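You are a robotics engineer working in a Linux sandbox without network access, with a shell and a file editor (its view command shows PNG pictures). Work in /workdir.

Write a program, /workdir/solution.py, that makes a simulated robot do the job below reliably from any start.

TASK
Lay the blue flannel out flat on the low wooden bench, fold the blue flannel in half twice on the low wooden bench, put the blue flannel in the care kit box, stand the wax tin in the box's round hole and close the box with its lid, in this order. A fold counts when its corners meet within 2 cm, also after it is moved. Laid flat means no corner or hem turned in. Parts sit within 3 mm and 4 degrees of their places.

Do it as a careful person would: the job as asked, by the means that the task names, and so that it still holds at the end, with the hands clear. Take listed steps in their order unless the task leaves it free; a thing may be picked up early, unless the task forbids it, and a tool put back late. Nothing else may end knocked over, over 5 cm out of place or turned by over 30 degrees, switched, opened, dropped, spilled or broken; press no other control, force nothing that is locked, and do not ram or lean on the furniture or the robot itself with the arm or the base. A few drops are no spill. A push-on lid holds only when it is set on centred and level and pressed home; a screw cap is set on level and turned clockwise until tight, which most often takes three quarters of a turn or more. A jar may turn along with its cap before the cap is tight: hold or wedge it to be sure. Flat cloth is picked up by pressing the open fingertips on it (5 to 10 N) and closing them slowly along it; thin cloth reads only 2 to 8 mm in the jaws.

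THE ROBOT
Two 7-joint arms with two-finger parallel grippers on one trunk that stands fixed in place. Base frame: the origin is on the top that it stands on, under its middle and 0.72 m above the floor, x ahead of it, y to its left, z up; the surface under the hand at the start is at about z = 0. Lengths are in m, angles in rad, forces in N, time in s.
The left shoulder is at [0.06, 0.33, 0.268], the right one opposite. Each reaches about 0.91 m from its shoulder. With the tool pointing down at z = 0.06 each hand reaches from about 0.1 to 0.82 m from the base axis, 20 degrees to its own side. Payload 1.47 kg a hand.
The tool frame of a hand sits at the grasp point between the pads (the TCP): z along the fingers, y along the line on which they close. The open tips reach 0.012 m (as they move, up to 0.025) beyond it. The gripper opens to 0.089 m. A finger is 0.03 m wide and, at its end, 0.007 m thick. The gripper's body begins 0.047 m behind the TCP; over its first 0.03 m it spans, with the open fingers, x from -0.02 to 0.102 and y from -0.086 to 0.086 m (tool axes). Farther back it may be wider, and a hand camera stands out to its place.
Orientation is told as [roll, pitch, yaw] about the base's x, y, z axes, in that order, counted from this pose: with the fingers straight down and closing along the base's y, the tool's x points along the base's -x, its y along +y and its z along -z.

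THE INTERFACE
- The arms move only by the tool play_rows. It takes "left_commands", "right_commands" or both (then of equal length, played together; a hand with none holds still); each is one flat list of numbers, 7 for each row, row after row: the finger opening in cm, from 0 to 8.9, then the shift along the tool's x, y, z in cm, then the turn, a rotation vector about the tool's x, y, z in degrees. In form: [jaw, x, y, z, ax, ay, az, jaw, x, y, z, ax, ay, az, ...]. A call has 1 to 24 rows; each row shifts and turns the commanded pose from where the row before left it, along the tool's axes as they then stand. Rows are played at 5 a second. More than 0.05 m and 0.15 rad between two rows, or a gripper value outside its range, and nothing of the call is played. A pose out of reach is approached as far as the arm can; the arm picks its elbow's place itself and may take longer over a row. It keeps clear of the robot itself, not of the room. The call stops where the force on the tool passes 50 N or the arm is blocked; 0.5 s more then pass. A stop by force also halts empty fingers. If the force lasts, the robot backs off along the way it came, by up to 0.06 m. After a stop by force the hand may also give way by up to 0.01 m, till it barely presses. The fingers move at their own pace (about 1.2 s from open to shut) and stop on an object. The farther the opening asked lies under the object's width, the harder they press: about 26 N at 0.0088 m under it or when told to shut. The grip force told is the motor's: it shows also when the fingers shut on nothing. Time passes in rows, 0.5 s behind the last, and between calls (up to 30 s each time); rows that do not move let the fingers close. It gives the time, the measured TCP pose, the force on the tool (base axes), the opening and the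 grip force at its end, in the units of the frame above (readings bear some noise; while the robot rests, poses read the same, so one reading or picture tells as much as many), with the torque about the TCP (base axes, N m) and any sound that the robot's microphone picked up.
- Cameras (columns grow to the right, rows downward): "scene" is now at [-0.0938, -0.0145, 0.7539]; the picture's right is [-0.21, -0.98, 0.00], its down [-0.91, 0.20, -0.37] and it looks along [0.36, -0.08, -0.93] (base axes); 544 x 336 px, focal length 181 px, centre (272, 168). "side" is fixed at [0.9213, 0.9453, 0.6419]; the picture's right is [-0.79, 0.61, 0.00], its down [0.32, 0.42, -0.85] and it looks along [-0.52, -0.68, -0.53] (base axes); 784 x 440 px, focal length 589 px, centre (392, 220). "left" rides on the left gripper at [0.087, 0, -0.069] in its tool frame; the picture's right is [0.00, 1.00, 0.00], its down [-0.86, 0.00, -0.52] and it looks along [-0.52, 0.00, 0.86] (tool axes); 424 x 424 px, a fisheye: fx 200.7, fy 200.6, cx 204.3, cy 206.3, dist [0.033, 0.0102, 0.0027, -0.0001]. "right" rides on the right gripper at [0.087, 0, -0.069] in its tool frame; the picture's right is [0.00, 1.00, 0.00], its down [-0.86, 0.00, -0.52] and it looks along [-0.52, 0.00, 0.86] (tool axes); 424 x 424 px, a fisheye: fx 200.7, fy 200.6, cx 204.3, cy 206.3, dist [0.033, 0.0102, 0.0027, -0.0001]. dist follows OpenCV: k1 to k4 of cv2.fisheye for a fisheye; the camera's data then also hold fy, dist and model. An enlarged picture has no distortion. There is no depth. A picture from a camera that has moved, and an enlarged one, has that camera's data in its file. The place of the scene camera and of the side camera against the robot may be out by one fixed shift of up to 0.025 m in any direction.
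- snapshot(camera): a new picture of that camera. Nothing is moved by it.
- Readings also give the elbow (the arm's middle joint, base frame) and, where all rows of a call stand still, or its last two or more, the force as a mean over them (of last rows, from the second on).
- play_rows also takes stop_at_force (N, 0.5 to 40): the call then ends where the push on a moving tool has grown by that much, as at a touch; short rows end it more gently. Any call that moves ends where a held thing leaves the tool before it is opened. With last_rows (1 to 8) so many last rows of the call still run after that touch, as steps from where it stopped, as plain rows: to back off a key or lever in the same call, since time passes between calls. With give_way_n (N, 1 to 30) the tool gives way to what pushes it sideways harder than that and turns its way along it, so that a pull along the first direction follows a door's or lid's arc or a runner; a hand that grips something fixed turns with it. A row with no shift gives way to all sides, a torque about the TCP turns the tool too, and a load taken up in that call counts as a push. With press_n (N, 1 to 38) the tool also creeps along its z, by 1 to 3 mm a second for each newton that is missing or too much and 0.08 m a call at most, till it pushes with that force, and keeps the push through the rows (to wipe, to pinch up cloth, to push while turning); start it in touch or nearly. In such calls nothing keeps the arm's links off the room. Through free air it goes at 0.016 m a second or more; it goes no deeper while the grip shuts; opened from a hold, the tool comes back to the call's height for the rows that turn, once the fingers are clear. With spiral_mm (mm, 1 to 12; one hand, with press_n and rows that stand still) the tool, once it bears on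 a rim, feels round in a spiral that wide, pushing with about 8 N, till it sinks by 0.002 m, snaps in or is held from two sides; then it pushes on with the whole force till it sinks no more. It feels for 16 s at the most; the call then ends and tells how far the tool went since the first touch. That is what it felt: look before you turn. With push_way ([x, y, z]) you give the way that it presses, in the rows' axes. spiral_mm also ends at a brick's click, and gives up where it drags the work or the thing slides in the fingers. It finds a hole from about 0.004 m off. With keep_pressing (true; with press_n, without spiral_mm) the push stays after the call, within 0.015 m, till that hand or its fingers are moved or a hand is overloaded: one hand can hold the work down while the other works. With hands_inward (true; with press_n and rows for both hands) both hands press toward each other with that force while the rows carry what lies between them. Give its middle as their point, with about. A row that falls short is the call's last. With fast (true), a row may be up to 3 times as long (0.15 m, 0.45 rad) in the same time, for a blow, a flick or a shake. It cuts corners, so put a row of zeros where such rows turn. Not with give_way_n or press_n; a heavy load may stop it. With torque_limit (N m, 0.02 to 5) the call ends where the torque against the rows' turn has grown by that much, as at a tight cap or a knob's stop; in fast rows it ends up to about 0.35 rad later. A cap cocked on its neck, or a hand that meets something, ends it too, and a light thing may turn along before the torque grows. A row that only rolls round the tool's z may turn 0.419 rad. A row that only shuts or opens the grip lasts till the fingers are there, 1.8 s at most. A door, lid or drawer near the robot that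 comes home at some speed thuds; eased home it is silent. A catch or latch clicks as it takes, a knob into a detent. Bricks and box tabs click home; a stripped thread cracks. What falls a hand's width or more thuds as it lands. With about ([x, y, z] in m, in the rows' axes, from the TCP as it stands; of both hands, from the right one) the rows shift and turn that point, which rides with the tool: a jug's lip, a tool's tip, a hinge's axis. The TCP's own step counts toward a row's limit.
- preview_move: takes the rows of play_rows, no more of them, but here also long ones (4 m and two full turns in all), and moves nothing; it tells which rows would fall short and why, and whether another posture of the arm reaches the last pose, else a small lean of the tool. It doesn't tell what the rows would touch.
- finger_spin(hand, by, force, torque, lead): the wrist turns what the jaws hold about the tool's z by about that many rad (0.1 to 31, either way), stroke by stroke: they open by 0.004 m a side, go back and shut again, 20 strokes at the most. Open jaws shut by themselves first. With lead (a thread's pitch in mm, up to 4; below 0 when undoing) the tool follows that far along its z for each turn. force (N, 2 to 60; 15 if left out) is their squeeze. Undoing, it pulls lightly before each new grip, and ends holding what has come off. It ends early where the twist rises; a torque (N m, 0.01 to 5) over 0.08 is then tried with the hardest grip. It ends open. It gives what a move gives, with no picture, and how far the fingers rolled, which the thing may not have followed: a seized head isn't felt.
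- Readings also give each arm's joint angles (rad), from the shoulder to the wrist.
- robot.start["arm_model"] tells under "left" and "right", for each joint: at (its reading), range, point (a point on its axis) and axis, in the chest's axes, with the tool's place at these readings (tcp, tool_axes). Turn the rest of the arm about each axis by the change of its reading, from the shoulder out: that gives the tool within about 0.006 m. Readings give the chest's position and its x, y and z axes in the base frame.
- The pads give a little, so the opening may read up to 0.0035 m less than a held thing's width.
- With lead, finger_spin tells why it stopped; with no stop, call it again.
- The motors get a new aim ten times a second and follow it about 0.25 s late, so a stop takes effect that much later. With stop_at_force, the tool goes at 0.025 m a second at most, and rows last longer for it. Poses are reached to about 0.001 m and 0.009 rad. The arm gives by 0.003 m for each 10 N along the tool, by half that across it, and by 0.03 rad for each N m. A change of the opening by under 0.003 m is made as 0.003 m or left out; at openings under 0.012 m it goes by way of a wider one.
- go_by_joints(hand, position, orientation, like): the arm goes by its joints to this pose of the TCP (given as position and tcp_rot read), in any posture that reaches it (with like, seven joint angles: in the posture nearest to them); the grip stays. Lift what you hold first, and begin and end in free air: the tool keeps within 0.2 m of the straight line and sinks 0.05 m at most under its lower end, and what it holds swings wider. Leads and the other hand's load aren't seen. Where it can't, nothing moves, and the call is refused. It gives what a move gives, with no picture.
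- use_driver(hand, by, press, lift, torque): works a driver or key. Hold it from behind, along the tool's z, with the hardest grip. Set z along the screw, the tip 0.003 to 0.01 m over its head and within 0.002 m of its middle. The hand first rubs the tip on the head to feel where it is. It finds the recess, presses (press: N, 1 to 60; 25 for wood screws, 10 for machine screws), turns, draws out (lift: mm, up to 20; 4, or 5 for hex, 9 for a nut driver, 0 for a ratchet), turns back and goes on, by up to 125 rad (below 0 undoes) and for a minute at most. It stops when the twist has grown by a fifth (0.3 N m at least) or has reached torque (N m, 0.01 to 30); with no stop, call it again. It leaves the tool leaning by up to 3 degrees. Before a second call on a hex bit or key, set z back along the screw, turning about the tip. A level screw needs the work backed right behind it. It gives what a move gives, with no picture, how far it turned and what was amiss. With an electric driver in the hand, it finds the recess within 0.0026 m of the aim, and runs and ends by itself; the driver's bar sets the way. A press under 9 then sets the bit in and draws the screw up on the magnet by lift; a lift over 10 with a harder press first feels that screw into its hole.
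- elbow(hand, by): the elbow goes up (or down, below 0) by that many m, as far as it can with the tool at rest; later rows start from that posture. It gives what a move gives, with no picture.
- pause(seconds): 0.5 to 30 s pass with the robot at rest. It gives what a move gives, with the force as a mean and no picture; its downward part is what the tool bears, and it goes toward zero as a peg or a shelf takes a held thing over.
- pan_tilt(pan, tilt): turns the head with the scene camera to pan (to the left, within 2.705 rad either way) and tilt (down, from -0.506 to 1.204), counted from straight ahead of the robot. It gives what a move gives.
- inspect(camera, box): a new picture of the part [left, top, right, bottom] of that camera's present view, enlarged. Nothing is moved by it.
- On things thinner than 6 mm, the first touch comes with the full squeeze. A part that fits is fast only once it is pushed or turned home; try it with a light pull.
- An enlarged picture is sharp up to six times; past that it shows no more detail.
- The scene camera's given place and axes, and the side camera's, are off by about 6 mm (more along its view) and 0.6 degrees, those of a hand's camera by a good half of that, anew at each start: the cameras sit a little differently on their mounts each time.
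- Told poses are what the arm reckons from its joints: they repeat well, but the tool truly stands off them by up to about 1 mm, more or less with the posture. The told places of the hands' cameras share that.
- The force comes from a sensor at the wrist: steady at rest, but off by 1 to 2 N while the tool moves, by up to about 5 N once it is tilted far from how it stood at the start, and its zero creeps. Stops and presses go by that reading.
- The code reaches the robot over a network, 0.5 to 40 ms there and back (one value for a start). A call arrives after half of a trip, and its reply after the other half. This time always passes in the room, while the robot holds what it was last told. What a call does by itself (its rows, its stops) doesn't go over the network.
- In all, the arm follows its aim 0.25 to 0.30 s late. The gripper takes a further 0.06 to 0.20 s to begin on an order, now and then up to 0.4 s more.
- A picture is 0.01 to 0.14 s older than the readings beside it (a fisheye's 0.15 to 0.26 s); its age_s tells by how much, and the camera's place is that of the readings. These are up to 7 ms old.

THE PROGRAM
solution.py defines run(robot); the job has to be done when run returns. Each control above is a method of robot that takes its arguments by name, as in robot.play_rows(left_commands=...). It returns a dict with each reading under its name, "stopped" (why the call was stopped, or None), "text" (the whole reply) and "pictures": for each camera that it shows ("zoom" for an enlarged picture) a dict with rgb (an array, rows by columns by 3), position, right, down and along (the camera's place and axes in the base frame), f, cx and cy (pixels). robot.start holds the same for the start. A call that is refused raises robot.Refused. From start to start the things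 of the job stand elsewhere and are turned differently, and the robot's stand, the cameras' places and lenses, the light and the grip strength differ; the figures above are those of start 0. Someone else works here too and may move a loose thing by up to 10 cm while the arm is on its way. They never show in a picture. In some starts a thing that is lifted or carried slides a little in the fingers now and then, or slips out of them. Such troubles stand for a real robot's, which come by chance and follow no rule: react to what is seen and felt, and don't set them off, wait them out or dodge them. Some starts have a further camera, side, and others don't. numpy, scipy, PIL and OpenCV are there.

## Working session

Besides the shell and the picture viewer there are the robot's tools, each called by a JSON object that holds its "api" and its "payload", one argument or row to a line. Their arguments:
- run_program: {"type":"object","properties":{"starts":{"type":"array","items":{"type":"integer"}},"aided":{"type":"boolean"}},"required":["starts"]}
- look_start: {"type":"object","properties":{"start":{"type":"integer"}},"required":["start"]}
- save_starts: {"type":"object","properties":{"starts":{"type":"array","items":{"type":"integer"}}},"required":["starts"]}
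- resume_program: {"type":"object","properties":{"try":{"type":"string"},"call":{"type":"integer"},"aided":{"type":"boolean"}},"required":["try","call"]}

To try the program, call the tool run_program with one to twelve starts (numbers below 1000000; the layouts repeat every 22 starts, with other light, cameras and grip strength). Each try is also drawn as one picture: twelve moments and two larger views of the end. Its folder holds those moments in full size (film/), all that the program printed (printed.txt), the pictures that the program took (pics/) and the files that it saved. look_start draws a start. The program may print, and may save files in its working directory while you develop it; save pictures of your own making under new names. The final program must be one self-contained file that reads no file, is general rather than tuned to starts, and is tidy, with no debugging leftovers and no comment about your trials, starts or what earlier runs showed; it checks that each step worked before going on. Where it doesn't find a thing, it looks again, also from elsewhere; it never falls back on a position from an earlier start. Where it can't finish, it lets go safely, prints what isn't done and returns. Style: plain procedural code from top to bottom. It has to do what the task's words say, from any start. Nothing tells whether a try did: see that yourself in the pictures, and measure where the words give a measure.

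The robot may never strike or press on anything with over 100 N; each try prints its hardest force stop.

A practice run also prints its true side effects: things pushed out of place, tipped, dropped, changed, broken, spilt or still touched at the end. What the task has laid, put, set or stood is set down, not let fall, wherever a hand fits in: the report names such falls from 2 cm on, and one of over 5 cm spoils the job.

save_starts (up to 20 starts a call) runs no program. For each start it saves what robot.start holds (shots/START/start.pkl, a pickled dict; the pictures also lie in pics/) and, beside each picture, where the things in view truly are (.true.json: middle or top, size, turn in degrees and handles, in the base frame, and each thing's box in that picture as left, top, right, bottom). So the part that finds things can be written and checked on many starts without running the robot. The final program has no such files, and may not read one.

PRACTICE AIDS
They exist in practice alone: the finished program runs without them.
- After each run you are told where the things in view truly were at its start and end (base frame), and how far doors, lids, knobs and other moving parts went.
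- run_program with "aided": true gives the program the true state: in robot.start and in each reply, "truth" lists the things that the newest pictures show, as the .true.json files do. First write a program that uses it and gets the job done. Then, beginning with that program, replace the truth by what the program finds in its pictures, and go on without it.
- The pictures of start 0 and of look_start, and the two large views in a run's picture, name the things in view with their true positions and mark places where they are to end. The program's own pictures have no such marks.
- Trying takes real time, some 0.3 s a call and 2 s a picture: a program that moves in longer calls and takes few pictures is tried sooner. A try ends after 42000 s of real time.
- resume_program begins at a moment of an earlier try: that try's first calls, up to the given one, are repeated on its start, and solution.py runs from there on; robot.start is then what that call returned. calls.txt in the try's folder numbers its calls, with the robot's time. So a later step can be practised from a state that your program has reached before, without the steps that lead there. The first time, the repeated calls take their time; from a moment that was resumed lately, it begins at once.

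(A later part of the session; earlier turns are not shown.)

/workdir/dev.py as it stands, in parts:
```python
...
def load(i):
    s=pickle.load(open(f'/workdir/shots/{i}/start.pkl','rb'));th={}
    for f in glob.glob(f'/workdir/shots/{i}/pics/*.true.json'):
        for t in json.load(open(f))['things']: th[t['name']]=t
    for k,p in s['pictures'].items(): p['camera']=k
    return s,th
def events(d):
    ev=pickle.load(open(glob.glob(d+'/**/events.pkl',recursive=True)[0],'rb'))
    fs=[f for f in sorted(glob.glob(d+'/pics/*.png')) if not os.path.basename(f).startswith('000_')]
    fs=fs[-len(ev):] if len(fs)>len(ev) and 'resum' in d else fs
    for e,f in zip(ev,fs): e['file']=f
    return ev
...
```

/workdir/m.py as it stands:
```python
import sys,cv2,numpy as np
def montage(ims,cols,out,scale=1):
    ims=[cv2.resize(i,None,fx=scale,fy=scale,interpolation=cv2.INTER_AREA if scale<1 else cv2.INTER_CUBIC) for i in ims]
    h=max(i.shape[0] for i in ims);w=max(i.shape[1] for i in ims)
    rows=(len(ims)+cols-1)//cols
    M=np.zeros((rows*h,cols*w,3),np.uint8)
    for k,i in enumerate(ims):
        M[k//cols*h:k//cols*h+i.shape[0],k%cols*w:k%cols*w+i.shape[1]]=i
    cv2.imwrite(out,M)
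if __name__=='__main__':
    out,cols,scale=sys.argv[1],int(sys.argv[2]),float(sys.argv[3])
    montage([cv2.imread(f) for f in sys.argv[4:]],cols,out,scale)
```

```bash
cd /workdir && python3 - <<'E'
import pickle,numpy as np
s=pickle.load(open('shots/0/start.pkl','rb'))
m=s['arm_model']
for h in m:
    print(h, {k:v for k,v in m[h].items() if k!='joints'} if isinstance(m[h],dict) else m[h])
    if isinstance(m[h],dict):
        for j in m[h].get('joints',[]): print(j)
print(s['text'][:300])
E
for i in 7 13; do grep -oE "^\[ *[0-9.]+ +[0-9]+\] [a-z ]+ (left|right) \[[^]]*\]|q \[.*" runs/006_start$i/log.txt | paste - - | sed -E 's/ +/ /g' | grep -E "before|laid|up|landed" | cut -c1-170; done
```

```text
left {'at': [-0.99536, -0.39776, 0.5133, 2.16613, 0.20054, 1.32732, 2.57803], 'range': [[-3.05433, 3.05433], [-2.02458, 2.05949], [-3.05433, 3.05433], [-0.05236, 3.15905], [-3.05433, 3.05433], [-1.65806, 3.10669], [-3.05433, 3.05433]], 'point': [[0.06, 0.33, 0.0], [0.06, 0.33, 0.0], [-0.0018, 0.2348, 0.2702], [0.0428, 0.2561, 0.2879], [0.3474, 0.4306, 0.2803], [0.3474, 0.4306, 0.2803], [0.4121, 0.4712, 0.1836]], 'axis': [[0.0, 0.0, -1.0], [-0.8389, 0.5442, 0.0], [0.2108, 0.325, -0.9219], [-0.4845, 0.8539, 0.1902], [-0.8212, -0.5188, 0.2376], [-0.5348, 0.845, -0.0033], [-0.0049, 0.0009, 1.0]], 'slides': [False, False, False, False, False, False, False], 'tcp': [0.4128, 0.4711, 0.0338], 'tool_axes': [[-1.0, -0.0008, -0.0049], [-0.0008, 1.0, -0.0009], [0.0049, -0.0009, -1.0]]}
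right {'at': [0.28815, 0.2611, 0.3824, 1.60029, -0.10001, 1.29922, -2.45655], 'range': [[-3.05433, 3.05433], [-2.02458, 2.05949], [-3.05433, 3.05433], [-0.05236, 3.15905], [-3.05433, 3.05433], [-1.65806, 3.10669], [-3.05433, 3.05433]], 'point': [[0.06, -0.33, 0.0], [0.06, -0.33, 0.0], [0.1325, -0.3085, 0.2831], [0.1721, -0.2763, 0.2705], [0.4484, -0.0603, 0.253], [0.4484, -0.0603, 0.253], [0.5072, -0.0122, 0.156]], 'axis': [[0.0, 0.0, 1.0], [-0.2842, 0.9588, 0.0], [0.2475, 0.0734, 0.9661], [-0.6093, 0.7871, 0.0964], [0.7457, 0.6101, -0.268], [-0.6332, 0.774, 0.0002], [0.0, 0.0002, -1.0]], 'slides': [False, False, False, False, False, False, False], 'tcp': [0.5072, -0.0121, 0.0062], 'tool_axes': [[-1.0, -0.0007, 0.0], [-0.0007, 1.0, 0.0002], [0.0, 0.0002, -1.0]]}
clock: 0.0
left_position: [0.4129, 0.471, 0.3018]
left_tcp_rot: [-0.002, -0.005, 0.0]
left_wrist_force: [0.1, 0.0, 0.0]
left_torque: [-0.01, 0.01, 0.01]
left_grip_width: 0.089
left_grasp_force: 0.1
left_joint angles: [-0.995, -0.398, 0.513, 2.166, 0.201, 1.326, 2.578]
left_elbow: [0.043, 0.256, 0.55
[ 13.3 47] before pinch left [ 0.4459 0.1248 0.0077 -2.306 0.0039 -0.0062 0.04 ]	q [-0.461, 0.429, 0.922, 2.34, -0.62, 0.62, 1.775]
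[ 13.3 47] before pinch right [ 0.3441 -0.0076 0.0073 0.997 0.0053 -0.001 0.04 ]	q [2.779, -0.641, -1.955, 2.334, -0.918, 0.766, -2.644]
[ 20.6 118] up left [ 0.5777 0.0445 0.3024 -1.925 0.0026 0.0012 0. ]	q [-0.084, 0.585, 0.939, 1.166, -0.463, 1.6, 1.969]
[ 20.6 118] up right [ 0.4744 -0.0926 0.3011 0.618 -0.0048 0.0015 0. ]	q [2.274, -0.545, -1.396, 1.731, -0.539, 1.527, -2.826]
[ 27.4 190] laid left [ 0.3618 0.2762 0.0085 -1.925 0.003 -0.0064 0. ]	q [-0.742, -0.162, 0.998, 2.827, 0.332, 0.417, 1.161]
[ 27.4 190] laid right [0.1971 0.0636 0.0084 0.611 0.0013 0.0034 0. ]	q [3.06, -0.75, -1.845, 2.361, -1.037, 0.86, -1.794]
[ 37.3 232] before pinch left [ 0.3554 0.2797 0.0069 -1.41 0.0054 0.0039 0.04 ]	q [-0.939, -0.251, 1.232, 2.826, 0.541, 0.466, 1.52]
[ 37.3 232] before pinch right [ 0.1916 0.0767 0.0072 0.262 -0.0017 -0.0015 0.04 ]	q [3.058, -0.99, -1.758, 2.302, -1.216, 1.068, -1.333]
[ 45.6 319] up left [ 0.6046 0.0811 0.3036 -1.922 -0.0038 -0.0018 0. ]	q [-0.187, 0.665, 1.065, 1.112, -0.571, 1.648, 1.939]
[ 45.6 319] up right [ 0.4493 -0.1273 0.3001 0.618 -0.0012 0.0016 0. ]	q [2.365, -1.124, -1.051, 1.817, -0.976, 1.908, -2.494]
[ 50.6 372] laid left [ 0.3603 0.2761 0.0089 -1.927 0.0047 -0.0017 0. ]	q [-1.758, 0.305, 1.801, 2.801, -0.663, 0.506, 1.868]
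[ 50.6 372] laid right [ 0.1958 0.0623 0.0084 0.616 -0.0029 0.0041 0. ]	q [2.969, -1.232, -1.648, 2.327, -1.365, 1.288, -1.646]
[ 64.4 426] before pinch left [ 0.3532 0.2714 0.0059 -3.7832 -0.0016 0.0012 0.025 ]	q [-1.602, 0.824, 1.602, 2.751, -1.203, 0.902, 0.387]
[ 64.4 426] before pinch right [ 0.5587 0.0806 0.0524 -3.6952 0.0232 -0.012 0.025 ]	q [3.065, -1.41, -1.62, 1.337, -1.407, 1.536, 1.808]
[ 71.2 468] landed left [ 0.2088 0.0801 0.0073 -3.7912 0.0004 -0.0028 0. ]	q [-0.937, 0.403, 1.794, 2.833, -0.817, 0.555, 0.96]
[ 71.2 468] landed right [ 0.4124 -0.0857 0.0058 -3.7892 0.005 -0. 0. ]	q [2.361, -1.464, -1.583, 2.279, -1.497, 1.489, 2.143]
[ 14.0 56] before pinch left [ 0.3734 0.1835 0.0065 -2.468 -0.0033 -0.0039 0.04 ]	q [-0.445, 0.035, 0.871, 2.704, -0.066, 0.412, 1.159]
[ 14.0 56] before pinch right [ 0.2648 0.0724 0.0067 0.616 0.0001 -0.0036 0.04 ]	q [0.969, 0.293, 0.129, 2.318, -0.08, 0.532, -2.599]
[ 22.7 173] up left [ 0.5494 0.0166 0.3022 -2.187 -0.0046 0.0057 0. ]	q [-0.023, 0.51, 0.869, 1.241, -0.375, 1.555, 1.738]
[ 22.7 173] up right [ 0.4162 -0.0885 0.3009 0.351 -0.006 0.0106 0. ]	q [0.665, -0.155, -0.063, 1.925, -0.009, 1.384, -2.889]
[ 29.5 260] laid left [ 0.3951 0.2895 0.0068 -2.185 0.0004 -0.0064 0. ]	q [-0.579, -0.002, 0.702, 2.731, 0.002, 0.405, 1.075]
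[ 29.5 260] laid right [ 0.1877 0.1327 0.0078 0.358 -0.0011 0.0028 0. ]	q [1.018, 0.374, 0.281, 2.201, -0.178, 0.59, -2.072]
[ 39.7 309] before pinch left [ 0.3863 0.2888 0.0081 -1.846 0.0005 0.0019 0.04 ]	q [-0.81, -0.045, 0.955, 2.754, 0.093, 0.417, 1.354]
[ 39.7 309] before pinch right [ 0.1793 0.1403 0.0072 -0.061 0.0032 0.0038 0.04 ]	q [0.986, 0.393, 0.333, 2.183, -0.218, 0.593, -1.604]
[ 52.8 505] up left [ 0.5867 0.0429 0.2999 -2.192 0.0052 0.0073 0. ]	q [-0.054, 0.639, 0.948, 1.096, -0.504, 1.635, 1.705]
[ 52.8 505] up right [ 0.3773 -0.119 0.3009 0.353 -0.0048 0.0014 0. ]	q [0.625, -0.328, -0.03, 2.091, -0.012, 1.384, -2.896]
[ 57.6 566] laid left [ 0.3951 0.2916 0.0083 -2.175 0.0005 -0.0064 0. ]	q [-0.885, -0.016, 1.007, 2.733, 0.03, 0.41, 1.059]
[ 57.6 566] laid right [ 0.1862 0.1315 0.0081 0.358 -0.0018 0.0047 0. ]	q [0.99, 0.374, 0.311, 2.204, -0.194, 0.592, -2.058]
[ 69.0 611] before pinch left [ 0.3749 0.2885 0.0074 -3.9672 -0.0001 -0.0028 0.04 ]	q [-0.307, -0.065, 0.454, 2.796, 0.072, 0.403, -0.745]
[ 69.0 611] before pinch right [ 0.5366 0.1135 0.0072 -3.9722 -0.0015 -0.0013 0.04 ]	q [0.752, 0.848, -0.003, 1.367, 0.002, 0.927, 1.58]
[ 78.1 705] landed left [ 0.2062 0.1639 0.0063 -3.9727 0.2376 -0.3244 0. ]	q [1.337, -0.284, -0.222, 3.014, -0.812, 0.654, 1.011]
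[ 78.1 705] landed right [ 0.3733 -0.0447 0.0065 -3.9642 0.2796 -0.2862 0. ]	q [0.565, 0.18, 0.188, 2.761, 0.103, -0.197, 1.459]
[ 88.0 747] before pinch left [ 0.4456 0.0173 0.0071 -2.4349 0.0643 0.051 0.045 ]	q [1.278, 0.539, -0.62, 2.033, 0.414, 0.784, 1.11]
[ 88.0 747] before pinch right [ 0.339 -0.0734 0.0067 0.71 0.0584 0.0502 0.045 ]	q [2.524, -0.417, -1.906, 2.546, -0.637, 0.552, -2.698]
[ 95.4 813] landed left [ 0.3418 0.1365 0.0913 -2.432 -0.2986 -0.2632 0. ]	q [1.269, -0.668, -0.988, 2.941, -0.991, 0.408, 1.894]
[ 95.4 813] landed right [ 0.2513 0.0291 0.0846 0.7127 -0.2743 -0.2317 0. ]	q [3.063, -0.867, -1.595, 2.18, -1.079, 1.52, -1.861]
[ 103.8 841] before pinch left [ 0.2225 0.1685 0.0067 -2.4282 -0.0587 -0.0574 0.04 ]	q [1.309, -0.517, -0.864, 3.112, -0.909, 0.464, 2.053]
```

```bash
cd /workdir && python3 - <<'E'
exec(open('/workdir/dev.py').read())
ev=events('runs/006_start13')
ims=[]
for e in ev:
    if (e['tag'],round(e['clock'])) in (('fold top',74),('fold free',80),('fold landed',95),('laid free',60)):
        im=cv2.imread(e['file']); print(im.shape); ims.append(im)
montage(ims,2,'v/a.png',1.2)
E
```

```text
(440, 784, 3)
(440, 784, 3)
(440, 784, 3)
(440, 784, 3)
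```

View /workdir/v/a.png

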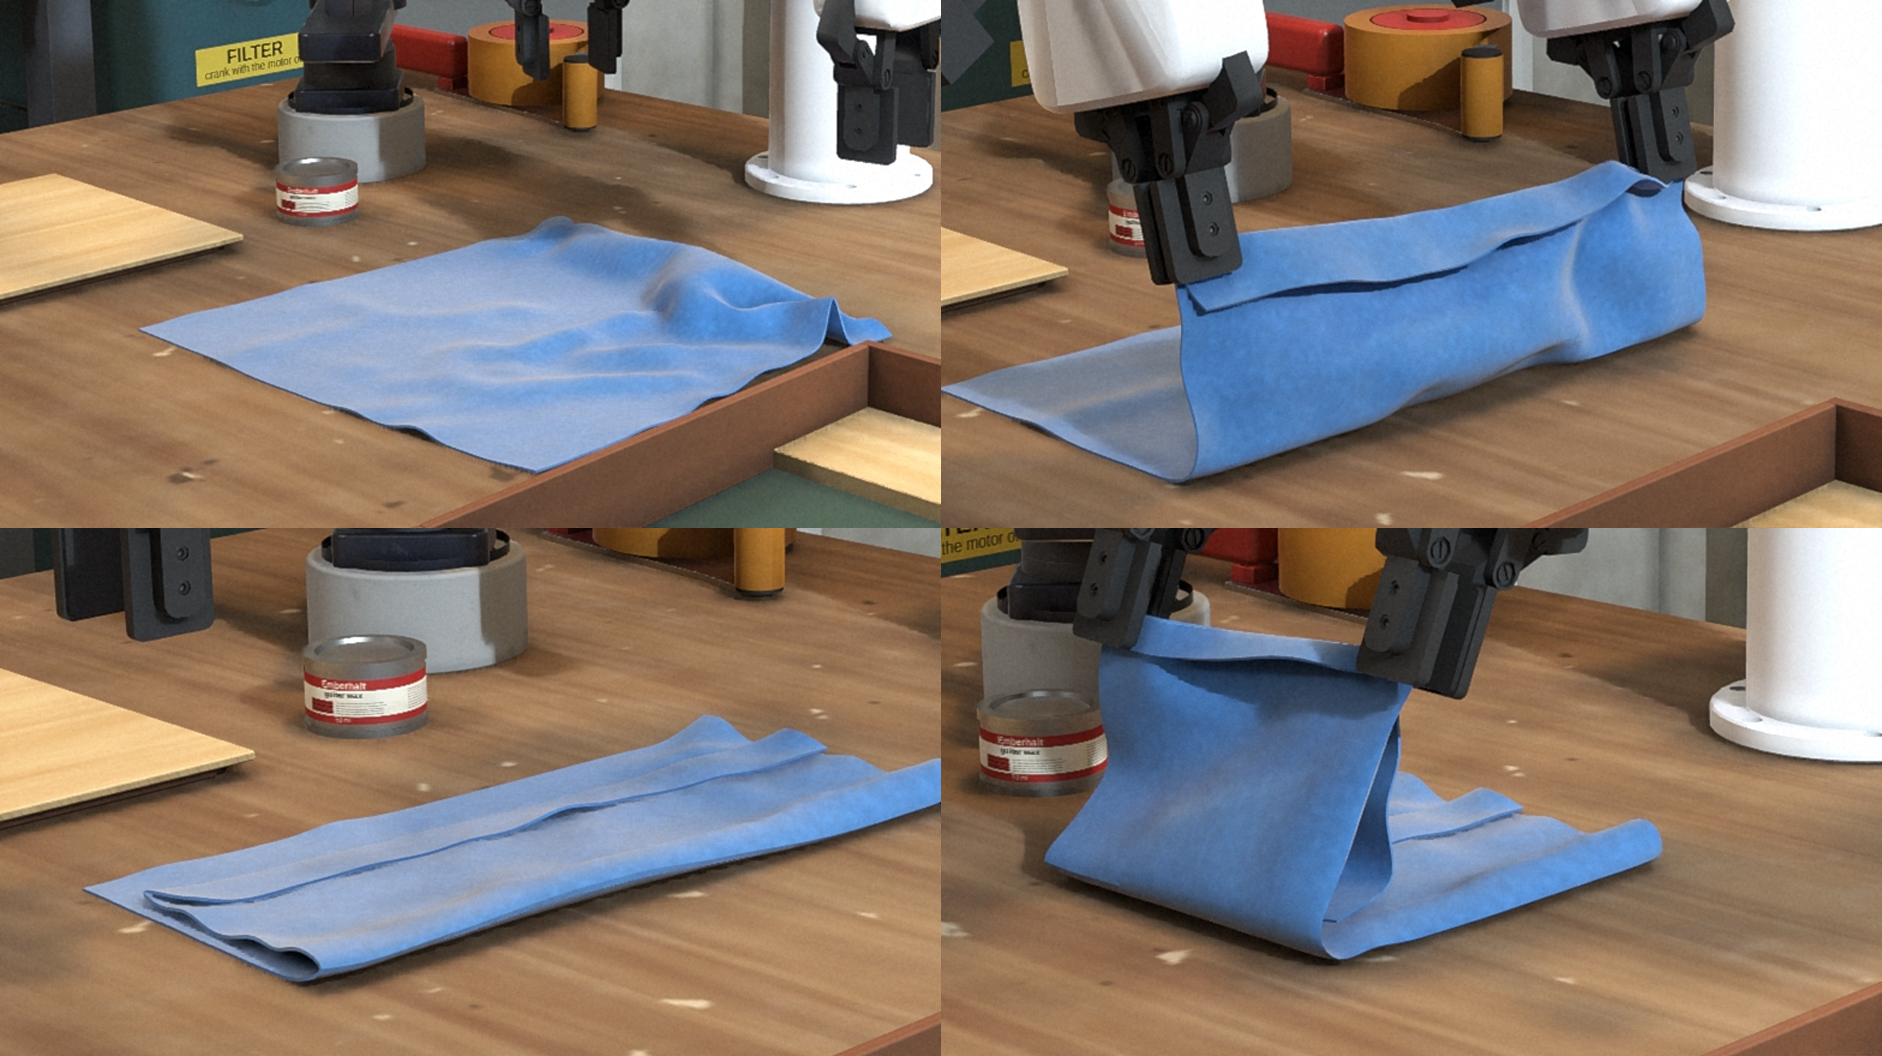

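```bash
cd /workdir && for i in 3 5 8 12 13; do echo == $i; grep -E "(pinched|up|taut|carried|hanging|in box) (left|right)" runs/006_start$i/log.txt | sed -E 's/\[ *([0-9.]+) +[0-9]+\]/\1/; s/ q \[.*//; s/\[ *[-0-9.]+ +[-0-9.]+ +([-0-9.]+) [^]]*\] F/F/' | cut -c1-70 | awk '{printf "%s | ", $0} NR%4==0{print ""}'; echo; done; grep -h "flat corners" runs/006_start{1,5,7,12,13}/log.txt | sed -E 's/.*sides/sides/; s/true.*\]\]//'; sed -n 10,22p runs/006_start7/calls.txt | tr '\n' ';'
```

```text
== 3
23.3 pinched left F [-0.4, -0.7, 6.8] w 0.0024 26.3 | 23.3 pinched right F [-0.2, 0.5, 6.9] w 0.0079 3.6 | 25.5 up left F [0.0, 0.1, -0.4] w 0.0024 26.2 | 25.5 up right F [0.1, 0.0, 0.6] w 0.0 23.0 | 
39.8 taut left F [0.0, 0.5, 0.2] w 0.0024 26.4 | 39.8 taut right F [-0.1, 0.4, 0.1] w 0.0 22.7 | 
== 5
27.1 pinched left F [-0.5, 0.7, 6.7] w 0.0019 28.3 | 27.1 pinched right F [0.1, 0.3, 6.9] w 0.0035 3.3 | 30.9 up left F [-0.3, 0.2, -0.3] w 0.0019 27.8 | 30.9 up right F [-0.1, 0.2, -0.3] w 0.0016 27.7 | 
33.2 taut left F [-1.1, -1.5, -0.4] w 0.0019 27.6 | 33.2 taut right F [0.5, 1.3, 0.1] w 0.0016 27.5 | 59.8 pinched left F [-1.8, 0.8, 8.9] w 0.0019 28.1 | 59.8 pinched right F [-0.7, 0.2, 6.1] w 0.0038 4.7 | 
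64.2 up left F [-3.7, -3.4, -0.1] w 0.0026 27.9 | 64.2 up right F [3.2, 3.4, -0.3] w 0.0019 28.1 | 65.3 taut left F [-2.9, -3.9, -0.4] w 0.0026 27.9 | 65.3 taut right F [2.5, 3.6, -0.3] w 0.0019 27.8 | 
82.2 pinched left F [-1.0, 1.2, 6.0] w 0.0026 27.8 | 82.2 pinched right F [-0.4, 1.3, 5.2] w 0.0 23.0 | 84.5 carried left F [0.0, 0.4, -1.0] w 0.0026 27.5 | 84.5 carried right F [-0.3, 0.5, -0.2] w 0.0 22.9 | 
100.9 pinched left F [-1.3, -1.0, 5.1] w 0.0 22.3 | 100.9 pinched right F [-2.5, -2.4, 8.5] w 0.0077 24.3 | 102.5 carried left F [-0.1, -0.1, -0.1] w 0.0 22.4 | 102.5 carried right F [-0.6, 0.0, -0.3] w 0.0026 8.9 | 
118.7 pinched left F [1.0, -0.5, 6.2] w 0.0019 21.7 | 122.7 hanging left F [0.0, 0.0, -0.1] w 0.0019 21.0 | 133.1 in box left F [-0.1, -0.2, 0.0] w 0.0016 19.1 | 
== 8
23.3 pinched left F [-0.4, 0.6, 7.2] w 0.0027 21.2 | 23.3 pinched right F [-1.1, 0.6, 6.4] w 0.0 8.5 | 28.0 up left F [0.0, 0.4, -0.5] w 0.0027 20.9 | 28.0 up right F [-0.2, 0.3, 0.2] w 0.0 7.9 | 
33.0 taut left F [0.0, 0.3, -0.3] w 0.0027 21.1 | 33.0 taut right F [-0.1, 0.5, -0.1] w 0.0 7.9 | 48.1 pinched left F [-0.3, 0.3, -0.2] w 0.0396 0.1 | 48.1 pinched right F [-0.1, 0.2, 0.0] w 0.0408 0.0 | 
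50.6 up left F [0.0, 0.4, -0.3] w 0.0 17.2 | 50.6 up right F [0.0, 0.5, 0.0] w 0.0 12.9 | 72.8 taut left F [-0.3, 0.2, -0.1] w 0.0 16.7 | 72.8 taut right F [-0.1, 0.4, -0.3] w 0.0 13.0 | 

== 12
19.7 pinched left F [-0.3, 0.3, 7.5] w 0.0029 25.3 | 19.7 pinched right F [-1.0, -1.7, 9.1] w 0.002 25.0 | 22.6 up left F [0.3, -0.3, -0.3] w 0.0029 24.8 | 22.6 up right F [-0.1, -0.1, -0.2] w 0.002 24.8 | 
24.7 taut left F [-1.3, -2.0, -0.5] w 0.0029 24.7 | 24.7 taut right F [1.4, 2.0, 0.1] w 0.002 25.0 | 47.3 pinched left F [-0.3, -1.1, 6.7] w 0.0076 9.8 | 47.3 pinched right F [0.2, 1.8, 8.4] w 0.0023 24.6 | 
51.7 up left F [-1.3, -2.0, -0.5] w 0.0049 3.4 | 51.7 up right F [1.4, 1.8, 0.3] w 0.0023 25.0 | 52.8 taut left F [0.0, -0.4, -0.5] w 0.0 17.5 | 52.8 taut right F [-0.1, 0.0, 0.1] w 0.0023 24.5 | 
70.1 pinched left F [1.1, 0.0, 4.1] w 0.0 2.6 | 70.1 pinched right F [1.4, -0.1, 4.0] w 0.0 20.6 | 73.4 carried left F [0.0, 0.3, -0.5] w 0.0 2.7 | 73.4 carried right F [0.3, 0.0, -0.2] w 0.0 20.4 | 

== 13
19.8 pinched left F [-0.3, 1.1, 6.8] w 0.002 28.3 | 19.8 pinched right F [0.5, -0.8, 7.0] w 0.002 28.2 | 22.7 up left F [0.2, 0.2, 0.2] w 0.002 28.4 | 22.7 up right F [0.2, 0.0, 0.1] w 0.0016 28.1 | 
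25.5 taut left F [-1.3, -1.0, -0.2] w 0.002 27.2 | 25.5 taut right F [1.4, 1.2, -0.2] w 0.0016 28.3 | 48.5 pinched left F [-0.7, -0.6, 6.6] w 0.006 4.3 | 48.5 pinched right F [1.7, 1.3, 5.9] w 0.0023 28.6 | 
52.8 up left F [-1.9, -1.4, -0.3] w 0.002 28.3 | 52.8 up right F [1.7, 1.2, -0.3] w 0.0023 28.0 | 53.9 taut left F [-2.7, -1.9, -0.1] w 0.002 27.4 | 53.9 taut right F [2.3, 1.8, -0.1] w 0.0023 28.1 | 
71.5 pinched left F [0.7, 1.5, 6.8] w 0.0032 11.2 | 71.5 pinched right F [1.5, 0.5, 5.2] w 0.0023 27.6 | 74.5 carried left F [0.6, -0.1, -0.5] w 0.0029 27.9 | 74.5 carried right F [-0.4, 0.4, -0.8] w 0.0023 27.6 | 
90.5 pinched left F [1.6, -1.4, 7.6] w 0.01 26.4 | 90.5 pinched right F [0.7, -1.6, 6.0] w 0.0029 11.4 | 93.7 carried left F [0.1, -0.1, 0.0] w 0.0104 27.4 | 93.7 carried right F [0.5, 0.6, -0.2] w 0.0029 11.6 | 
106.4 pinched left F [-2.1, 0.4, 9.6] w 0.0048 17.6 | 109.7 hanging left F [0.0, -0.1, -0.4] w 0.0044 16.6 | 116.3 in box left F [0.4, -0.4, 0.8] w 0.004 27.9 | 
sides [0.2767 0.2707 0.2253 0.2844] area 0.070657 True  0.8 0.028
sides [0.2079 0.2816 0.1788 0.2393] area 0.030853 False  0.31 0.062
sides [0.2548 0.2822 0.2369 0.2813] area 0.071116 True  0.8 0.021
sides [0.2649 0.2813 0.2358 0.2901] area 0.068299 True  0.77 0.022
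sides [0.2625 0.2949 0.2908 0.2671] area 0.080757 True  0.92 0.02
sides [0.2852 0.2811 0.2953 0.2679] area 0.08252899999999999 True  0.93 0.021
sides [0.2691 0.286  0.2852 0.2694] area 0.06845899999999999 True  0.79 0.029
sides [0.1881 0.2961 0.1691 0.3331] area 0.030733999999999997 False  0.31 0.068
sides [0.2622 0.2852 0.29   0.2727] area 0.06669699999999999 True  0.76 0.043
sides [0.2766 0.2934 0.2954 0.2538] area 0.078502 True  0.88 0.029
10 12.1 s play_rows;11 13.3 s play_rows;12 17.6 s play_rows;13 17.6 s inspect;14 20.6 s play_rows;15 23.7 s play_rows;16 23.7 s inspect;17 27.4 s play_rows;18 27.5 s inspect;19 28.4 s play_rows;20 29.6 s play_rows;21 29.6 s inspect;22 31.8 s play_rows;
```

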